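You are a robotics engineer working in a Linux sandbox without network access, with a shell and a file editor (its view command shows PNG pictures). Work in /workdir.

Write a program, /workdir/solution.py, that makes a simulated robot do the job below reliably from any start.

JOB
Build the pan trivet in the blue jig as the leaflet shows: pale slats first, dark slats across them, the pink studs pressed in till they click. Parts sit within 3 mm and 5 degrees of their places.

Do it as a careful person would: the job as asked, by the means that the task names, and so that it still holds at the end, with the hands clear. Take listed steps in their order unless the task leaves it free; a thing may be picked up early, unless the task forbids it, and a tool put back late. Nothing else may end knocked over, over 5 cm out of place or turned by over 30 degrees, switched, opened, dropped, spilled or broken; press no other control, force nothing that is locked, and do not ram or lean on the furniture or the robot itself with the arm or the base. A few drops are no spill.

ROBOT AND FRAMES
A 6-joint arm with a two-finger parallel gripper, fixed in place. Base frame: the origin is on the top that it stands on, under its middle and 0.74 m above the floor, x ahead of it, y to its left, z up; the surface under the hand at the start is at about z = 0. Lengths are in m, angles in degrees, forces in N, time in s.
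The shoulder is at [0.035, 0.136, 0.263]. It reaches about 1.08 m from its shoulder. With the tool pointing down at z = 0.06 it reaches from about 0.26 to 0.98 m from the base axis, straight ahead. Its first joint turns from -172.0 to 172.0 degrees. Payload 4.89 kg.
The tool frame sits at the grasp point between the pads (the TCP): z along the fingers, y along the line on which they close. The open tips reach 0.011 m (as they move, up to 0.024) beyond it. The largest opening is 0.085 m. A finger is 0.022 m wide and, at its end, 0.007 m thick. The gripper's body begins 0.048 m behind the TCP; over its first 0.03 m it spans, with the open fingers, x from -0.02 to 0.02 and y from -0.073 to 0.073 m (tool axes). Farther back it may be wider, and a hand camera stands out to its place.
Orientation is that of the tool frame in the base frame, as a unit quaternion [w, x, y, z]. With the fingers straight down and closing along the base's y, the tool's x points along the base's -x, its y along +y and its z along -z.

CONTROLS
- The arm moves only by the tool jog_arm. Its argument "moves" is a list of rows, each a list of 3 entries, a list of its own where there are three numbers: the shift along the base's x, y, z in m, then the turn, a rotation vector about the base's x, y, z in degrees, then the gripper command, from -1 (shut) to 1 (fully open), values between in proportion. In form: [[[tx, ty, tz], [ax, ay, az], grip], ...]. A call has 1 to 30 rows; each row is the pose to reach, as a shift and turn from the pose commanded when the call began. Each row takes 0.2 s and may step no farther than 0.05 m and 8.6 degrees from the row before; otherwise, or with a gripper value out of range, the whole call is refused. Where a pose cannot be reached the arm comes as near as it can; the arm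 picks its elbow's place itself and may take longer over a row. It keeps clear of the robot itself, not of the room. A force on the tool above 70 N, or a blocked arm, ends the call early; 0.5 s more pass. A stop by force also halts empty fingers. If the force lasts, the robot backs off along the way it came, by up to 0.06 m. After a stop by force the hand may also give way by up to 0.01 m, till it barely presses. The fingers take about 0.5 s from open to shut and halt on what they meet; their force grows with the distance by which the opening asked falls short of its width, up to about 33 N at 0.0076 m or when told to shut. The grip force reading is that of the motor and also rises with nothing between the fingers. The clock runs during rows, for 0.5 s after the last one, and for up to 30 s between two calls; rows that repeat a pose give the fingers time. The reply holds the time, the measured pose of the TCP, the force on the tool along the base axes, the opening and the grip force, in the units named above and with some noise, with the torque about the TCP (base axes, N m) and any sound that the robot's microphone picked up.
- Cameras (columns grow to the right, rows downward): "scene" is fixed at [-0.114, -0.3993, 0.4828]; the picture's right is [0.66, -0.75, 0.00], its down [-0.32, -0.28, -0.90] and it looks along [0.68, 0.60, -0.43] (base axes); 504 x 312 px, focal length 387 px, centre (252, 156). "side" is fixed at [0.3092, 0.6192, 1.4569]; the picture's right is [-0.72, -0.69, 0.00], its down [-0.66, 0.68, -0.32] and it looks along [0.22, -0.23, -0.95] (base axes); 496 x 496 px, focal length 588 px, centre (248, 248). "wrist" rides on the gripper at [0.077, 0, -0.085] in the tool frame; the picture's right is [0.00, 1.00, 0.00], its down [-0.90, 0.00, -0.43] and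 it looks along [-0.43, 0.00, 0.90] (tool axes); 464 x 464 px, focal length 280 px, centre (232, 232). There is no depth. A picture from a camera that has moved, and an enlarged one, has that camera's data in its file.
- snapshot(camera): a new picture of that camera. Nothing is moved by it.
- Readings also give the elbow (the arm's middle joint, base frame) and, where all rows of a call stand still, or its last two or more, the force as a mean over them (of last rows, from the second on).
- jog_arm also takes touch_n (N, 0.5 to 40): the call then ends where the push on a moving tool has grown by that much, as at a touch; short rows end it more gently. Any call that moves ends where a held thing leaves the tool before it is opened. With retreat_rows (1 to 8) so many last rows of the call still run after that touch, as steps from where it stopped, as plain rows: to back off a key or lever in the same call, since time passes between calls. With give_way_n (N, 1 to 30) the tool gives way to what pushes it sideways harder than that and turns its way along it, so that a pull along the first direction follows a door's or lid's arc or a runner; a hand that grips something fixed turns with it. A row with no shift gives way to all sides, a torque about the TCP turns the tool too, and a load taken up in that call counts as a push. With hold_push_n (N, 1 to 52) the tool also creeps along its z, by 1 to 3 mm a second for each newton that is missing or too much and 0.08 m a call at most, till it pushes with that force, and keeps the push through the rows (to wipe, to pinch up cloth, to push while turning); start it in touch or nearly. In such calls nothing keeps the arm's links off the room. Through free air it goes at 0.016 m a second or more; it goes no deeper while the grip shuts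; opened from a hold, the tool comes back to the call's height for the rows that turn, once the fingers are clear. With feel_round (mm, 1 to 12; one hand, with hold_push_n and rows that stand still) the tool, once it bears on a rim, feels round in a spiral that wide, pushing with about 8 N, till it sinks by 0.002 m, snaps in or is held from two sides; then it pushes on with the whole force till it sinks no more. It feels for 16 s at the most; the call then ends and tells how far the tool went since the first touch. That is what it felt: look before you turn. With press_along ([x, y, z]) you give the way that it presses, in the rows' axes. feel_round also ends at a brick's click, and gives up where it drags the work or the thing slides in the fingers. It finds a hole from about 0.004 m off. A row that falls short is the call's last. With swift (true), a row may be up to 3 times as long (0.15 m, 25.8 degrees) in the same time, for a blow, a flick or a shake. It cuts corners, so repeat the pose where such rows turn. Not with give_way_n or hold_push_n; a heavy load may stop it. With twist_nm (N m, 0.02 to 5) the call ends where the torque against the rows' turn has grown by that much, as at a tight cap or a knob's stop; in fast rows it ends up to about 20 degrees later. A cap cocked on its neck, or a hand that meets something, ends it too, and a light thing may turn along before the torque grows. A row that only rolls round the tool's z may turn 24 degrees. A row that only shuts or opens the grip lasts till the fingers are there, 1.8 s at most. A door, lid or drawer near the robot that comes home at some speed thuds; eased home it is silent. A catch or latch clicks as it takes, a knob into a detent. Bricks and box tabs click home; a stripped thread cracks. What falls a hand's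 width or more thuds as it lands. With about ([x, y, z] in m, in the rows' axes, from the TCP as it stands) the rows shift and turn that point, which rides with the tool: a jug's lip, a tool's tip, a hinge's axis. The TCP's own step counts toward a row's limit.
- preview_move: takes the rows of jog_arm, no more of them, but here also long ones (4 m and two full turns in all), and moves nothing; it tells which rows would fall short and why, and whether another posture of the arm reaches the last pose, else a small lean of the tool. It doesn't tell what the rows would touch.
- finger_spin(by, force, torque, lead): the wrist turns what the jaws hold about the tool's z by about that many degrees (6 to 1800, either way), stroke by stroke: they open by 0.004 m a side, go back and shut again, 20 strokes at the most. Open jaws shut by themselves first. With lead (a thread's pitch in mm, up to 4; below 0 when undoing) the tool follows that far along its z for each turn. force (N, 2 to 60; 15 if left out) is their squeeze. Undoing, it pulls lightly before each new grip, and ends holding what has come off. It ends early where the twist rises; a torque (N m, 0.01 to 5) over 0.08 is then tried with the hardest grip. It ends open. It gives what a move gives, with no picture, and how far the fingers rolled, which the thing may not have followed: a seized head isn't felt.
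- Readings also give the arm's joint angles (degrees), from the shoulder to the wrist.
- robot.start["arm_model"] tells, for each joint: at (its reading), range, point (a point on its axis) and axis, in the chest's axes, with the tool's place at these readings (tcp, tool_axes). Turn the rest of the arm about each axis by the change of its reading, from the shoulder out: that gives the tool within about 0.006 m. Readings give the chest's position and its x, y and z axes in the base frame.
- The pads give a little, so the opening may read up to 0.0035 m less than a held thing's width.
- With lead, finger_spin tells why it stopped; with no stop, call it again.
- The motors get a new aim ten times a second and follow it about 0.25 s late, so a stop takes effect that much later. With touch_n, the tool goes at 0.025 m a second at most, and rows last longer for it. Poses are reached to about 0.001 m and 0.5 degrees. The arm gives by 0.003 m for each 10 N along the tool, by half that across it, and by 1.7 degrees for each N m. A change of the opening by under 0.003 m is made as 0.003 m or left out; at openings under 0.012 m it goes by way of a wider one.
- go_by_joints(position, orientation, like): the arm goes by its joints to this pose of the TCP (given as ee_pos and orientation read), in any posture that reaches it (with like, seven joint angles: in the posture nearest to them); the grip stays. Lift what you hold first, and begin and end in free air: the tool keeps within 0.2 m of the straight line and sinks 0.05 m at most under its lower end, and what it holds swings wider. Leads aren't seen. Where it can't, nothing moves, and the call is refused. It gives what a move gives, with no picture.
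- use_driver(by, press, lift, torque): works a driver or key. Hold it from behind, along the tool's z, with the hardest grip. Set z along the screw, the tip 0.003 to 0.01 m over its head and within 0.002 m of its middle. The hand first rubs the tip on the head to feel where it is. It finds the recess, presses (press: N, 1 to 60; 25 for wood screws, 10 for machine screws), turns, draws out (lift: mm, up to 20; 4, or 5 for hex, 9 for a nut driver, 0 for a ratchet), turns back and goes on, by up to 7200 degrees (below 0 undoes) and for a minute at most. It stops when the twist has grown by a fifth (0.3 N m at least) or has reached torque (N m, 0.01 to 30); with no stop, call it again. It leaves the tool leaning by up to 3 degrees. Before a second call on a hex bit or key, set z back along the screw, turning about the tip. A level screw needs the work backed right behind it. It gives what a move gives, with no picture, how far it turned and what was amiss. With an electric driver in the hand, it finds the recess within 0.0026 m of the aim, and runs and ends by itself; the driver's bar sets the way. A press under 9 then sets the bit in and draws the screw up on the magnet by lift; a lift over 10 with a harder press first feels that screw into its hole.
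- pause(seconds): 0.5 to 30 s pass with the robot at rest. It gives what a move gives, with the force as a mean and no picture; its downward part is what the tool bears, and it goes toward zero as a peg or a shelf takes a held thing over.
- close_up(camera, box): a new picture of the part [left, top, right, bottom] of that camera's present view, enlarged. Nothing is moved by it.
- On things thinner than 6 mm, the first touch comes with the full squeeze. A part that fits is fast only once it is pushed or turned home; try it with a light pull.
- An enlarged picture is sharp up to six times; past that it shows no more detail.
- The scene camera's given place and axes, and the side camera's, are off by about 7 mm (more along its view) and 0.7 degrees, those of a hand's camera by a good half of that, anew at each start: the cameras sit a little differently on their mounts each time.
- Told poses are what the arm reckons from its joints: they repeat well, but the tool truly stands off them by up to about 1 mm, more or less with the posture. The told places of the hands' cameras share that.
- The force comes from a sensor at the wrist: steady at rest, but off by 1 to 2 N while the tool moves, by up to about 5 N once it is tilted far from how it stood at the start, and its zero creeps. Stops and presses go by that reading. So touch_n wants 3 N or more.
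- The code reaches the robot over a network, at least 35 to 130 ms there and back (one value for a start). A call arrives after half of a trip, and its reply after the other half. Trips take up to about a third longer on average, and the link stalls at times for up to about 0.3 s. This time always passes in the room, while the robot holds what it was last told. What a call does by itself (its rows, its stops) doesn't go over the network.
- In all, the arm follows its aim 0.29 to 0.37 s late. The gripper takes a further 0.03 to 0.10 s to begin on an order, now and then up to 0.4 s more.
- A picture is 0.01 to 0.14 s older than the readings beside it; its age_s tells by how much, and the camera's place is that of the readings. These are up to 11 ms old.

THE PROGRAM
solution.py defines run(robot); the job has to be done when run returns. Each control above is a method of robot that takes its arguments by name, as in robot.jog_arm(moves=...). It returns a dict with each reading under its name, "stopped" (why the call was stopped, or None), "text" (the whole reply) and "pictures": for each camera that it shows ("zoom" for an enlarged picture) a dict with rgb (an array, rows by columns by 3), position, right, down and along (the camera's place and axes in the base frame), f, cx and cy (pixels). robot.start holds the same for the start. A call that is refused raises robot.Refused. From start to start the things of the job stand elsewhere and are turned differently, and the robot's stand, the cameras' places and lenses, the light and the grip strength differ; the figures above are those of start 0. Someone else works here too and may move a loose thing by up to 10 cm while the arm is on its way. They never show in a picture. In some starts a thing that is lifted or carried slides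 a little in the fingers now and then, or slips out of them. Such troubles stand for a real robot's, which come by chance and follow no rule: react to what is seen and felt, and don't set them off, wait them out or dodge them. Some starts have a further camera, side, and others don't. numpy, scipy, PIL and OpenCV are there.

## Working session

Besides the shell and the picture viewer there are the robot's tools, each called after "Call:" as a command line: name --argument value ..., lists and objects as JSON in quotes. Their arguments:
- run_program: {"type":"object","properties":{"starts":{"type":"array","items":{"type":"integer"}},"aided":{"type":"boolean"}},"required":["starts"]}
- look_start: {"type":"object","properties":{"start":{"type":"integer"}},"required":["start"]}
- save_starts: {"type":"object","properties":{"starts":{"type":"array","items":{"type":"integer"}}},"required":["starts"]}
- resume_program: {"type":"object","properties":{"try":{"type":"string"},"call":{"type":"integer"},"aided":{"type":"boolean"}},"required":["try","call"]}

Start 0 reads:
time_s: 0.0
ee_pos: [0.4977, 0.2176, 0.3377]
orientation: [0.0, -0.001, 1.0, 0.0]
force: [0.0, 0.0, 0.0]
ft_torque: [0.0, 0.0, 0.0]
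gripper_width: 0.0851
grip_force: 0.0
joint angles: [10.5, -0.9, 0.0, 106.9, 106.0, 90.0, 10.4]
elbow: [0.0519, 0.0063, 0.6881]
chest position: [-0.0001, 0.0, 0.263]
chest axes: [[1.0, 0.0, 0.0], [0.0, 1.0, 0.0], [0.0, 0.0, 1.0]]
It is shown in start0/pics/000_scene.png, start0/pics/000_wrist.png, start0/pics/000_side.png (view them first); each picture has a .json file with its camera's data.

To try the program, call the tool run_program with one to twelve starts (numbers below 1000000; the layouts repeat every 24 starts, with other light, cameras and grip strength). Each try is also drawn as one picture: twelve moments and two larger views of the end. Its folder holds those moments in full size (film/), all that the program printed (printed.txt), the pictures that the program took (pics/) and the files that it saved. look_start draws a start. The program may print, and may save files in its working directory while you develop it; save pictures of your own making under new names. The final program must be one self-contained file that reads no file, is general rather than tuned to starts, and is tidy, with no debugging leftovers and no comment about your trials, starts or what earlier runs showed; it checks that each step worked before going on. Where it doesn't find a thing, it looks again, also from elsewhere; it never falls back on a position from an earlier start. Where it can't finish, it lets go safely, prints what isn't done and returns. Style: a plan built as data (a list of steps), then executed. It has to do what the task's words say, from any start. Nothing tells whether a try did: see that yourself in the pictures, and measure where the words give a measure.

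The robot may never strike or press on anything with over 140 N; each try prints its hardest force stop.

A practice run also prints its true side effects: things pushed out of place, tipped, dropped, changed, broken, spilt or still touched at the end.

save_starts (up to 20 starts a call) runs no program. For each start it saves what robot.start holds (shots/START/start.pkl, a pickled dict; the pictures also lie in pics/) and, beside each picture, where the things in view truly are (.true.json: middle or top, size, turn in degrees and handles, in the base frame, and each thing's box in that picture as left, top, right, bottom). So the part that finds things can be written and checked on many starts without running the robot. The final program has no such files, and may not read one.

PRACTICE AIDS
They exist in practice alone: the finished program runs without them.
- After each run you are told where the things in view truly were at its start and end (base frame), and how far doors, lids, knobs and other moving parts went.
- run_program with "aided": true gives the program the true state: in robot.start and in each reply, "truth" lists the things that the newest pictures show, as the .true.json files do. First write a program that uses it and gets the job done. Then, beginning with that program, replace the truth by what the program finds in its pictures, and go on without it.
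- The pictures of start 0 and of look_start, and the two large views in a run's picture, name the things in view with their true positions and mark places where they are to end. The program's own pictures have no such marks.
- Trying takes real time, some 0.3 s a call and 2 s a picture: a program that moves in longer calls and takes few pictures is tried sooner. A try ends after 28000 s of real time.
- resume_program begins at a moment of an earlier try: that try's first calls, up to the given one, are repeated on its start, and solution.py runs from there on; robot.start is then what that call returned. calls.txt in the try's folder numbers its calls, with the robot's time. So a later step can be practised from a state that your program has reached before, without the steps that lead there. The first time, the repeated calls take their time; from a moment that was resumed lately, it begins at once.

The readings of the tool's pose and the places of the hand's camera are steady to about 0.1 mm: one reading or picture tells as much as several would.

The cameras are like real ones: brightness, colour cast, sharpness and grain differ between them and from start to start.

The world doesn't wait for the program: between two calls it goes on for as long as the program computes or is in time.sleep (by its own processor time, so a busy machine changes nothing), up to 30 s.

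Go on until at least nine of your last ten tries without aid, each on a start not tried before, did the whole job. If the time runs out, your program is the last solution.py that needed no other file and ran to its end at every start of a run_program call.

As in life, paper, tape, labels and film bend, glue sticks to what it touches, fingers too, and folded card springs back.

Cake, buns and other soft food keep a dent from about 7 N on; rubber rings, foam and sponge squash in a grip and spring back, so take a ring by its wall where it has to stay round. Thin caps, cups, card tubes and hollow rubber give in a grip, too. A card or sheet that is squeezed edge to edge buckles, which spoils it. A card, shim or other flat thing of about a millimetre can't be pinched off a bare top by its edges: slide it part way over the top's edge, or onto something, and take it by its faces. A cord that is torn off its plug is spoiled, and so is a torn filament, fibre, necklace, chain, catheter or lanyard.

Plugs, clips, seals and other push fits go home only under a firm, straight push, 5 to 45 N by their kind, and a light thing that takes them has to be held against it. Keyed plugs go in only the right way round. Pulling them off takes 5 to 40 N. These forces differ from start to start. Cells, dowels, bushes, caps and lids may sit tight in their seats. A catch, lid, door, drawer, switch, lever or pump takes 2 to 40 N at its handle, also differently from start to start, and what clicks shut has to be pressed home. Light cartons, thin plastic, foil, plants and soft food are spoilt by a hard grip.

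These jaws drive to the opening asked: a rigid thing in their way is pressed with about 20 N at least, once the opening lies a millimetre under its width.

```bash
cd /workdir; ls -laR . | head -50; cat start0/pics/*.json; nproc; python3 -c "import cv2, scipy, numpy; print(cv2.__version__, scipy.__version__, numpy.__version__)"
```

```text
.:
total 16
drwxr-xr-x  4 agent agent 4096 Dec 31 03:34 .
drwxr-xr-x 22 root  root  4096 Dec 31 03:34 ..
drwxr-xr-x  2 agent agent 4096 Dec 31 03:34 pics
drwxr-xr-x  3 agent agent 4096 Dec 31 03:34 start0

./pics:
total 8
drwxr-xr-x 2 agent agent 4096 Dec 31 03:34 .
drwxr-xr-x 4 agent agent 4096 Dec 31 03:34 ..

./start0:
total 12
drwxr-xr-x 3 agent agent 4096 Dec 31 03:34 .
drwxr-xr-x 4 agent agent 4096 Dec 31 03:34 ..
drwxr-xr-x 2 agent agent 4096 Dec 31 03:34 pics

./start0/pics:
total 972
drwxr-xr-x 2 agent agent   4096 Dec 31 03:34 .
drwxr-xr-x 3 agent agent   4096 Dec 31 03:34 ..
-rw-r--r-- 1 agent agent    198 Jan  1  1970 000_scene.json
-rw-r--r-- 1 agent agent 258864 Jan  1  1970 000_scene.png
-rw-r--r-- 1 agent agent    197 Jan  1  1970 000_side.json
-rw-r--r-- 1 agent agent 390418 Jan  1  1970 000_side.png
-rw-r--r-- 1 agent agent    192 Jan  1  1970 000_wrist.json
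-rw-r--r-- 1 agent agent 319347 Jan  1  1970 000_wrist.png
{"position": [-0.114, -0.3993, 0.4828], "right": [0.6647, -0.7472, 0.0], "down": [-0.3196, -0.2843, -0.9039], "along": [0.6754, 0.6008, -0.4277], "f": 386.9, "cx": 252.0, "cy": 156.0, "age_s": 0.05}{"position": [0.3092, 0.6192, 1.4569], "right": [-0.7191, -0.6949, 0.0], "down": [-0.6595, 0.6824, -0.3151], "along": [0.219, -0.2266, -0.949], "f": 587.9, "cx": 248.0, "cy": 248.0, "age_s": 0.076}{"position": [0.4202, 0.2171, 0.422], "right": [-0.003, 1.0, -0.0002], "down": [0.9018, 0.0028, 0.432], "along": [0.432, 0.0011, -0.9018], "f": 280.2, "cx": 232.0, "cy": 232.0, "age_s": 0.017}2
4.12.0 1.16.1 2.3.5
```

View /workdir/start0/pics/000_scene.png

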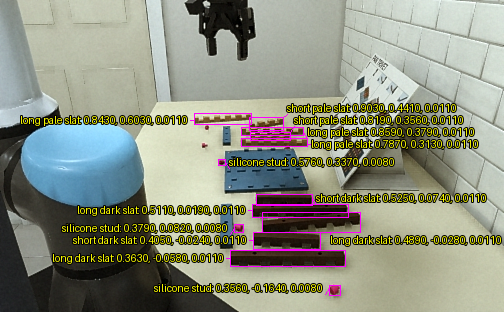

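View /workdir/start0/pics/000_wrist.png

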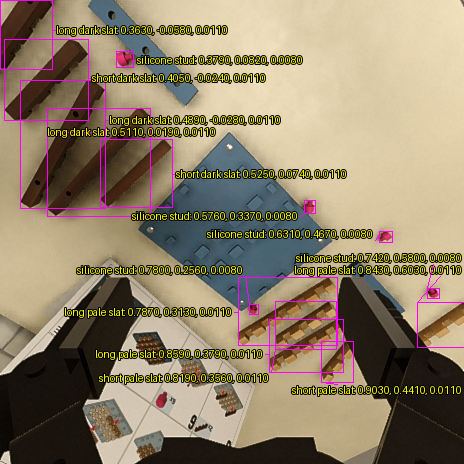

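View /workdir/start0/pics/000_side.png

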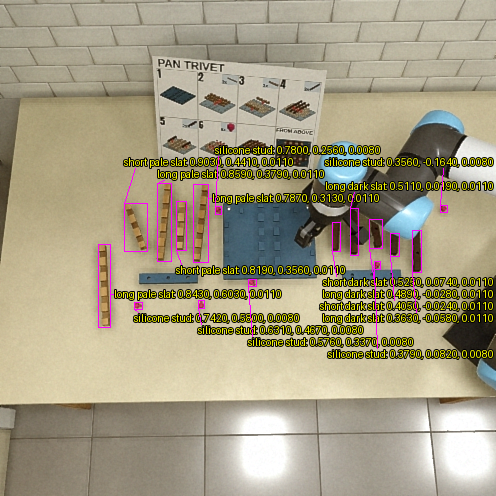

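Call:
save_starts --starts '[0,1,2,3,4,5,6,7,8,9,10,11]'

```text
shots/0: start.pkl, pics/000_scene.true.json, pics/000_wrist.true.json, pics/000_side.true.json
shots/1: start.pkl, pics/000_scene.true.json, pics/000_wrist.true.json, pics/000_side.true.json
shots/2: start.pkl, pics/000_scene.true.json, pics/000_wrist.true.json, pics/000_side.true.json
shots/3: start.pkl, pics/000_scene.true.json, pics/000_wrist.true.json, pics/000_side.true.json
shots/4: start.pkl, pics/000_scene.true.json, pics/000_wrist.true.json, pics/000_side.true.json
shots/5: start.pkl, pics/000_scene.true.json, pics/000_wrist.true.json, pics/000_side.true.json
shots/6: start.pkl, pics/000_scene.true.json, pics/000_wrist.true.json, pics/000_side.true.json
shots/7: start.pkl, pics/000_scene.true.json, pics/000_wrist.true.json, pics/000_side.true.json
shots/8: start.pkl, pics/000_scene.true.json, pics/000_wrist.true.json, pics/000_side.true.json
shots/9: start.pkl, pics/000_scene.true.json, pics/000_wrist.true.json, pics/000_side.true.json
shots/10: start.pkl, pics/000_scene.true.json, pics/000_wrist.true.json, pics/000_side.true.json
shots/11: start.pkl, pics/000_scene.true.json, pics/000_wrist.true.json, pics/000_side.true.json
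```

```bash
cd /workdir; ls -R shots/0; cat shots/0/pics/000_side.true.json; echo; python3 -c "
import pickle
d=pickle.load(open('shots/0/start.pkl','rb'))
for k,v in d.items():
    if k!='pictures': print(k, v)
for k,v in d['pictures'].items():
    print(k,{a:(b.shape if a=='rgb' else b) for a,b in v.items()})
"
```

```text
shots/0:
pics
start.pkl

shots/0/pics:
000_scene.json
000_scene.png
000_scene.true.json
000_side.json
000_side.png
000_side.true.json
000_wrist.json
000_wrist.png
000_wrist.true.json
{"time_s": 0.0, "things": [{"name": "long pale slat", "centre": [0.787, 0.313, 0.011], "size": [0.21, 0.016, 0.022], "yaw": -51.0, "tilt": 0, "foot_top_z": [0.0, 0.022], "box": [193, 184, 208, 262]}, {"name": "short pale slat", "centre": [0.819, 0.356, 0.011], "size": [0.13, 0.016, 0.022], "yaw": -47.0, "tilt": 0, "foot_top_z": [0.0, 0.022], "box": [176, 201, 186, 250]}, {"name": "long pale slat", "centre": [0.859, 0.379, 0.011], "size": [0.21, 0.016, 0.022], "yaw": -49.0, "tilt": 0, "foot_top_z": [0.0, 0.022], "box": [157, 183, 171, 261]}, {"name": "long pale slat", "centre": [0.843, 0.603, 0.011], "size": [0.21, 0.016, 0.022], "yaw": 141.0, "tilt": 0, "foot_top_z": [0.0, 0.022], "box": [98, 244, 110, 327]}, {"name": "short pale slat", "centre": [0.903, 0.441, 0.011], "size": [0.13, 0.016, 0.022], "yaw": -24.0, "tilt": 0, "foot_top_z": [0.0, 0.022], "box": [124, 203, 147, 251]}, {"name": "short dark slat", "centre": [0.525, 0.074, 0.011], "size": [0.13, 0.016, 0.022], "yaw": -50.0, "tilt": 0, "foot_top_z": [0.0, 0.022], "box": [332, 222, 340, 251]}, {"name": "long dark slat", "centre": [0.511, 0.019, 0.011], "size": [0.21, 0.016, 0.022], "yaw": -48.0, "tilt": 0, "foot_top_z": [0.0, 0.022], "box": [350, 208, 358, 255]}, {"name": "long dark slat", "centre": [0.489, -0.028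, 0.011], "size": [0.21, 0.016, 0.022], "yaw": -40.0, "tilt": 0, "foot_top_z": [0.0, 0.022], "box": [369, 219, 382, 248]}, {"name": "short dark slat", "centre": [0.405, -0.024, 0.011], "size": [0.13, 0.016, 0.022], "yaw": -54.0, "tilt": 0, "foot_top_z": [0.0, 0.022], "box": [390, 233, 399, 256]}, {"name": "long dark slat", "centre": [0.363, -0.058, 0.011], "size": [0.21, 0.016, 0.022], "yaw": -50.0, "tilt": 0, "foot_top_z": [0.0, 0.022], "box": [412, 230, 421, 272]}, {"name": "silicone stud", "centre": [0.742, 0.58, 0.008], "size": [0.015, 0.015, 0.018], "yaw": -143.0, "tilt": 90, "foot_top_z": [0.0, 0.015], "box": [134, 302, 142, 309]}, {"name": "silicone stud", "centre": [0.631, 0.467, 0.008], "size": [0.015, 0.015, 0.018], "yaw": -47.0, "tilt": 90, "foot_top_z": [0.0, 0.015], "box": [198, 300, 204, 308]}, {"name": "silicone stud", "centre": [0.78, 0.256, 0.008], "size": [0.015, 0.015, 0.018], "yaw": 166.0, "tilt": 90, "foot_top_z": [0.0, 0.015], "box": [215, 206, 221, 214]}, {"name": "silicone stud", "centre": [0.576, 0.337, 0.008], "size": [0.015, 0.015, 0.018], "yaw": 177.0, "tilt": 90, "foot_top_z": [0.0, 0.015], "box": [248, 279, 256, 286]}, {"name": "silicone stud", "centre": [0.379, 0.082, 0.008], "size": [0.015, 0.015, 0.018], "yaw": 103.0, "tilt": 90, "foot_top_z": [0.0, 0.015], "box": [374, 261, 380, 269]}, {"name": "silicone stud", "centre": [0.356, -0.164, 0.008], "size": [0.015, 0.015, 0.018], "yaw": -13.0, "tilt": 90, "foot_top_z": [0.0, 0.015], "box": [440, 205, 447, 212]}]}
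stopped None
text time_s: 0.0
ee_pos: [0.4977, 0.2176, 0.3377]
orientation: [0.0, -0.001, 1.0, 0.0]
force: [0.0, 0.0, 0.0]
ft_torque: [0.0, 0.0, 0.0]
gripper_width: 0.0851
grip_force: 0.0
joint angles: [10.5, -0.9, 0.0, 106.9, 106.0, 90.0, 10.4]
elbow: [0.0519, 0.0063, 0.6881]
chest position: [-0.0001, 0.0, 0.263]
chest axes: [[1.0, 0.0, 0.0], [0.0, 1.0, 0.0], [0.0, 0.0, 1.0]]
time_s 0.0
ee_pos [0.4977, 0.2176, 0.3377]
orientation [0.0, -0.001, 1.0, 0.0]
force [0.0, 0.0, 0.0]
ft_torque [0.0, 0.0, 0.0]
gripper_width 0.0851
grip_force 0.0
joint angles [10.5, -0.9, 0.0, 106.9, 106.0, 90.0, 10.4]
elbow [0.0519, 0.0063, 0.6881]
chest position [-0.0001, 0.0, 0.263]
chest axes [[1.0, 0.0, 0.0], [0.0, 1.0, 0.0], [0.0, 0.0, 1.0]]
arm_model {'at': [10.53, -0.91, 0.0, 106.92, 106.03, 90.01, 10.42], 'range': [[-170.0, 170.0], [-95.0, 112.0], [0.0, 0.0], [2.0, 164.0], [-66.0, 273.0], [-170.0, 170.0], [-175.0, 175.0]], 'point': [[0.06, 0.0, 0.0], [0.0348, 0.1357, 0.0], [0.0348, 0.1357, 0.0], [0.0521, 0.0057, 0.425], [0.4226, 0.0745, 0.3169], [0.3993, 0.1994, 0.3169], [0.4977, 0.2177, 0.2169]], 'axis': [[0.0, 0.0, 1.0], [-0.1828, 0.9832, 0.0], [0.0, 0.0, 0.0], [-0.1828, 0.9832, 0.0], [0.1828, -0.9832, 0.0], [-0.9832, -0.1828, -0.0003], [0.0004, 0.0, -1.0]], 'slides': [False, False, False, False, False, False, False], 'tcp': [0.4977, 0.2177, 0.0748], 'tool_axes': [[-1.0, -0.002, -0.0004], [-0.002, 1.0, 0.0], [0.0004, 0.0, -1.0]]}
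scene {'position': array([-0.114 , -0.3993,  0.4828]), 'right': array([ 0.6647, -0.7472,  0.    ]), 'down': array([-0.3196, -0.2843, -0.9039]), 'along': array([ 0.6754,  0.6008, -0.4277]), 'f': 386.9, 'cx': 252.0, 'cy': 156.0, 'age_s': 0.05, 'rgb': (312, 504, 3)}
wrist {'position': array([0.4202, 0.2171, 0.422 ]), 'right': array([-3.e-03,  1.e+00, -2.e-04]), 'down': array([0.9018, 0.0028, 0.432 ]), 'along': array([ 0.432 ,  0.0011, -0.9018]), 'f': 280.2, 'cx': 232.0, 'cy': 232.0, 'age_s': 0.017, 'rgb': (464, 464, 3)}
side {'position': array([0.3092, 0.6192, 1.4569]), 'right': array([-0.7191, -0.6949,  0.    ]), 'down': array([-0.6595,  0.6824, -0.3151]), 'along': array([ 0.219 , -0.2266, -0.949 ]), 'f': 587.9, 'cx': 248.0, 'cy': 248.0, 'age_s': 0.076, 'rgb': (496, 496, 3)}
```

Call:
save_starts --starts '[12,13,14,15,16,17,18,19,20,21,22,23]'

```text
shots/12: start.pkl, pics/000_scene.true.json, pics/000_wrist.true.json, pics/000_side.true.json
shots/13: start.pkl, pics/000_scene.true.json, pics/000_wrist.true.json, pics/000_side.true.json
shots/14: start.pkl, pics/000_scene.true.json, pics/000_wrist.true.json, pics/000_side.true.json
shots/15: start.pkl, pics/000_scene.true.json, pics/000_wrist.true.json, pics/000_side.true.json
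shots/16: start.pkl, pics/000_scene.true.json, pics/000_wrist.true.json, pics/000_side.true.json
shots/17: start.pkl, pics/000_scene.true.json, pics/000_wrist.true.json, pics/000_side.true.json
shots/18: start.pkl, pics/000_scene.true.json, pics/000_wrist.true.json, pics/000_side.true.json
shots/19: start.pkl, pics/000_scene.true.json, pics/000_wrist.true.json, pics/000_side.true.json
shots/20: start.pkl, pics/000_scene.true.json, pics/000_wrist.true.json, pics/000_side.true.json
shots/21: start.pkl, pics/000_scene.true.json, pics/000_wrist.true.json, pics/000_side.true.json
shots/22: start.pkl, pics/000_scene.true.json, pics/000_wrist.true.json, pics/000_side.true.json
shots/23: start.pkl, pics/000_scene.true.json, pics/000_wrist.true.json, pics/000_side.true.json
```

```bash
cd /workdir; mkdir -p dev; cat > dev/mont.py <<'E'
import pickle, numpy as np, cv2
for cam,cols in (('side',4),('wrist',4),('scene',4)):
  for g in range(2):
    ims=[]
    for s in range(12*g,12*g+12):
        d=pickle.load(open(f'shots/{s}/start.pkl','rb'))
        im=d['pictures'][cam]['rgb'].copy()
        im=cv2.resize(im,(480,480 if cam!='scene' else 300))
        cv2.putText(im,str(s),(5,25),0,0.9,(255,0,0),2)
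        ims.append(im)
    rows=[np.hstack(ims[i:i+cols]) for i in range(0,12,cols)]
    cv2.imwrite(f'dev/m_{cam}{g}.png',np.vstack(rows)[:,:,::-1])
for s in range(24):
    d=pickle.load(open(f'shots/{s}/start.pkl','rb'))
    print(s,d['ee_pos'],d['orientation'],d['joint angles'],d['chest position'],{k:(v['rgb'].shape,v['f'],v['position'].tolist()) for k,v in d['pictures'].items()})
E
python3 dev/mont.py
```

```text
0 [0.4977, 0.2176, 0.3377] [0.0, -0.001, 1.0, 0.0] [10.5, -0.9, 0.0, 106.9, 106.0, 90.0, 10.4] [-0.0001, 0.0, 0.263] {'scene': ((312, 504, 3), 386.9, [-0.114, -0.3993, 0.4828]), 'wrist': ((464, 464, 3), 280.2, [0.4202, 0.2171, 0.422]), 'side': ((496, 496, 3), 587.9, [0.3092, 0.6192, 1.4569])}
1 [0.4813, -0.3215, 0.2736] [0.0, 0.0, 1.0, 0.0] [-52.0, 7.9, 0.0, 107.5, 115.4, 90.0, -52.0] [-0.0001, 0.0, 0.2629] {'scene': ((312, 504, 3), 428.6, [0.5569, -1.204, 0.4375]), 'wrist': ((464, 464, 3), 280.2, [0.4045, -0.3206, 0.3577]), 'side': ((496, 496, 3), 481.7, [0.5807, -0.0004, 1.1024])}
2 [0.4667, -0.1566, 0.3087] [0.001, -0.001, 1.0, 0.0] [-39.0, -7.3, 0.0, 117.3, 110.1, 89.9, -39.1] [0.0001, 0.0001, 0.2629] {'scene': ((312, 504, 3), 428.6, [0.8509, -1.1424, 0.3996]), 'wrist': ((464, 464, 3), 280.2, [0.3903, -0.1568, 0.3902]), 'side': ((496, 496, 3), 486.4, [0.5227, -0.5047, 1.1138])}
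3 [0.5792, 0.0368, 0.2584] [0.0, 0.0, 1.0, -0.001] [-10.8, 7.6, 0.0, 110.3, 118.0, 90.1, -10.8] [0.0002, 0.0, 0.263] {'scene': ((312, 504, 3), 388.4, [0.8626, -1.1692, 0.4604]), 'wrist': ((464, 464, 3), 280.2, [0.5017, 0.0362, 0.3426]), 'side': ((496, 496, 3), 432.3, [0.4821, -0.6425, 1.0502])}
4 [0.6208, -0.1582, 0.3033] [0.0, 0.0, 1.0, 0.0] [-29.0, 13.3, 0.0, 96.2, 109.6, 90.0, -29.1] [-0.0001, 0.0001, 0.2629] {'scene': ((312, 504, 3), 428.6, [-0.3637, -1.4706, 0.4512]), 'wrist': ((464, 464, 3), 280.2, [0.5434, -0.1587, 0.3877]), 'side': ((496, 496, 3), 403.8, [0.0374, -0.3536, 1.1096])}
5 [0.2004, -0.582, 0.2998] [0.0, 0.0, 1.0, 0.0] [-89.4, 15.5, 0.0, 93.9, 109.5, 90.0, -89.3] [-0.0, 0.0001, 0.2629] {'scene': ((312, 504, 3), 428.6, [-0.2803, -1.2732, 0.3832]), 'wrist': ((464, 464, 3), 280.2, [0.1248, -0.5819, 0.3837]), 'side': ((496, 496, 3), 431.7, [0.4194, -0.5054, 1.1074])}
6 [-0.031, -0.5594, 0.3408] [0.0, 0.0, 1.0, 0.0] [-112.9, 9.7, 0.0, 95.0, 104.7, 90.0, -112.9] [-0.0001, -0.0001, 0.263] {'scene': ((312, 504, 3), 383.1, [-0.0272, -1.376, 0.5281]), 'wrist': ((464, 464, 3), 280.2, [-0.1071, -0.5603, 0.4248]), 'side': ((496, 496, 3), 433.4, [-0.0378, -0.5375, 1.1011])}
7 [0.4211, -0.3891, 0.3118] [0.0, 0.0, 1.0, -0.001] [-61.7, 6.0, 0.0, 103.7, 109.7, 90.0, -61.7] [0.0001, -0.0, 0.2629] {'scene': ((312, 504, 3), 428.6, [0.6498, -1.1493, 0.3306]), 'wrist': ((464, 464, 3), 280.2, [0.3439, -0.3894, 0.3959]), 'side': ((496, 496, 3), 492.9, [0.5473, -0.542, 1.0852])}
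8 [0.3004, -0.5368, 0.2449] [0.0, 0.001, 1.0, -0.001] [-79.0, 17.2, 0.0, 100.5, 117.8, 90.0, -79.0] [0.0001, -0.0001, 0.263] {'scene': ((312, 504, 3), 428.5, [-0.0382, -1.3775, 0.3609]), 'wrist': ((464, 464, 3), 280.2, [0.223, -0.5356, 0.3291]), 'side': ((496, 496, 3), 475.6, [0.5408, -0.4012, 1.0733])}
9 [0.5688, -0.0894, 0.2766] [0.0, 0.0, 1.0, 0.0] [-25.0, 6.0, 0.0, 109.2, 115.2, 90.0, -25.1] [-0.0, 0.0, 0.2631] {'scene': ((312, 504, 3), 428.6, [0.6278, 1.1354, 0.4987]), 'wrist': ((464, 464, 3), 280.2, [0.4919, -0.0887, 0.3605]), 'side': ((496, 496, 3), 455.5, [0.3138, 0.3212, 1.156])}
10 [0.5073, 0.2178, 0.3425] [0.001, 0.0, 1.0, -0.001] [10.4, 0.1, 0.0, 105.2, 105.4, 90.1, 10.4] [-0.0, 0.0001, 0.2629] {'scene': ((312, 504, 3), 383.5, [0.7253, 1.034, 0.5524]), 'wrist': ((464, 464, 3), 280.2, [0.4309, 0.2185, 0.4266]), 'side': ((496, 496, 3), 435.5, [0.6509, -0.0565, 1.1102])}
11 [0.4538, -0.2707, 0.3057] [0.001, 0.0, 1.0, -0.001] [-50.8, -1.1, 0.0, 112.1, 111.1, 90.0, -50.9] [0.0002, -0.0001, 0.2631] {'scene': ((312, 504, 3), 424.7, [-0.2135, -1.3134, 0.3349]), 'wrist': ((464, 464, 3), 280.2, [0.3767, -0.2699, 0.3894]), 'side': ((496, 496, 3), 434.9, [-0.0132, -0.693, 1.0609])}
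12 [0.2434, -0.4366, 0.28] [0.0, 0.0, 1.0, 0.0] [-83.6, -0.1, 0.0, 115.2, 115.1, 90.0, -83.6] [-0.0002, -0.0, 0.263] {'scene': ((312, 504, 3), 428.6, [0.5652, -1.161, 0.4478]), 'wrist': ((464, 464, 3), 280.2, [0.1658, -0.4369, 0.3642]), 'side': ((496, 496, 3), 466.6, [0.3378, -0.3866, 1.0961])}
13 [0.597, -0.2388, 0.2461] [0.0, 0.0, 1.0, -0.001] [-37.1, 17.0, 0.0, 100.5, 117.6, 90.1, -37.1] [-0.0, -0.0001, 0.2629] {'scene': ((312, 504, 3), 425.7, [0.931, -1.1393, 0.3181]), 'wrist': ((464, 464, 3), 280.2, [0.5202, -0.238, 0.33]), 'side': ((496, 496, 3), 581.4, [0.5245, -0.0274, 1.4195])}
14 [0.3461, -0.5245, 0.3266] [0.0, 0.0, 1.0, 0.0] [-74.3, 14.3, 0.0, 91.4, 105.7, 90.0, -74.3] [-0.0, -0.0, 0.2627] {'scene': ((312, 504, 3), 428.6, [-0.3917, -1.1381, 0.5509]), 'wrist': ((464, 464, 3), 280.2, [0.27, -0.5245, 0.4107]), 'side': ((496, 496, 3), 483.7, [-0.1169, -0.4478, 1.0628])}
15 [0.635, 0.1226, 0.3363] [-0.001, 0.001, 1.0, 0.0] [-1.1, 12.7, 0.0, 92.0, 104.6, 90.0, -1.1] [0.0, -0.0, 0.2629] {'scene': ((312, 504, 3), 411.0, [0.7606, -1.0504, 0.3386]), 'wrist': ((464, 464, 3), 280.2, [0.5589, 0.123, 0.4207]), 'side': ((496, 496, 3), 457.3, [0.4727, -0.2431, 1.0972])}
16 [0.2712, -0.3999, 0.2666] [0.0, 0.0, 1.0, 0.0] [-79.4, -2.3, 0.0, 119.4, 117.1, 90.0, -79.4] [-0.0, 0.0, 0.263] {'scene': ((312, 504, 3), 428.6, [0.6498, -1.2453, 0.3692]), 'wrist': ((464, 464, 3), 280.2, [0.1939, -0.3989, 0.3506]), 'side': ((496, 496, 3), 411.3, [0.3568, -0.4054, 1.1346])}
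17 [0.4056, -0.3886, 0.2973] [0.0, 0.0, 1.0, 0.0] [-63.3, 5.3, 0.0, 106.8, 112.0, 90.0, -63.3] [-0.0001, 0.0002, 0.2629] {'scene': ((312, 504, 3), 409.5, [0.824, -1.2258, 0.4899]), 'wrist': ((464, 464, 3), 280.2, [0.3283, -0.3879, 0.3812]), 'side': ((496, 496, 3), 504.2, [0.5453, -0.6483, 1.1195])}
18 [0.3797, -0.2431, 0.2986] [0.0, 0.001, 1.0, 0.0] [-56.7, -12.0, 0.0, 122.6, 110.6, 90.0, -56.7] [-0.0001, -0.0001, 0.263] {'scene': ((312, 504, 3), 381.0, [0.6897, -1.0628, 0.5146]), 'wrist': ((464, 464, 3), 280.2, [0.3028, -0.2423, 0.3832]), 'side': ((496, 496, 3), 410.6, [0.7245, -0.1798, 1.0935])}
19 [0.3714, -0.1179, 0.3353] [-0.001, 0.001, 1.0, 0.0] [-44.4, -25.1, 0.0, 125.5, 100.3, 90.0, -44.4] [-0.0, -0.0001, 0.2631] {'scene': ((312, 504, 3), 369.4, [0.7282, -1.1807, 0.5456]), 'wrist': ((464, 464, 3), 280.2, [0.294, -0.1172, 0.4197]), 'side': ((496, 496, 3), 472.0, [0.5362, -0.5978, 1.1155])}
20 [0.3863, -0.2366, 0.2667] [0.0, 0.0, 1.0, 0.0] [-55.4, -9.7, 0.0, 125.9, 116.2, 90.0, -55.4] [-0.0001, -0.0001, 0.2631] {'scene': ((312, 504, 3), 426.9, [0.7915, -1.1628, 0.5509]), 'wrist': ((464, 464, 3), 280.2, [0.3108, -0.2364, 0.3504]), 'side': ((496, 496, 3), 454.0, [0.5151, -0.653, 1.0909])}
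21 [0.4533, -0.2019, 0.267] [0.0, -0.001, 1.0, -0.002] [-44.7, -3.5, 0.0, 120.6, 117.2, 90.1, -44.8] [-0.0015, 0.0011, 0.2631] {'scene': ((312, 504, 3), 428.6, [1.1015, -1.1023, 0.3555]), 'wrist': ((464, 464, 3), 280.2, [0.3755, -0.2006, 0.3508]), 'side': ((496, 496, 3), 462.8, [0.6075, -0.6467, 1.0966])}
22 [0.5078, 0.0239, 0.2931] [0.001, 0.0, 1.0, 0.001] [-14.4, -4.6, 0.0, 117.4, 112.8, 89.9, -14.4] [-0.0001, -0.0001, 0.2631] {'scene': ((312, 504, 3), 428.6, [0.5207, -1.1703, 0.3365]), 'wrist': ((464, 464, 3), 280.2, [0.4314, 0.0232, 0.3772]), 'side': ((496, 496, 3), 448.0, [0.3121, -0.4978, 1.0846])}
23 [0.4975, -0.3852, 0.2696] [0.0, 0.0, 1.0, 0.0] [-54.6, 15.0, 0.0, 99.4, 114.4, 90.0, -54.7] [-0.0001, 0.0, 0.2629] {'scene': ((312, 504, 3), 397.2, [0.7066, -1.2008, 0.4017]), 'wrist': ((464, 464, 3), 280.2, [0.4215, -0.3851, 0.3536]), 'side': ((496, 496, 3), 486.6, [0.7687, -0.4932, 1.0608])}
```

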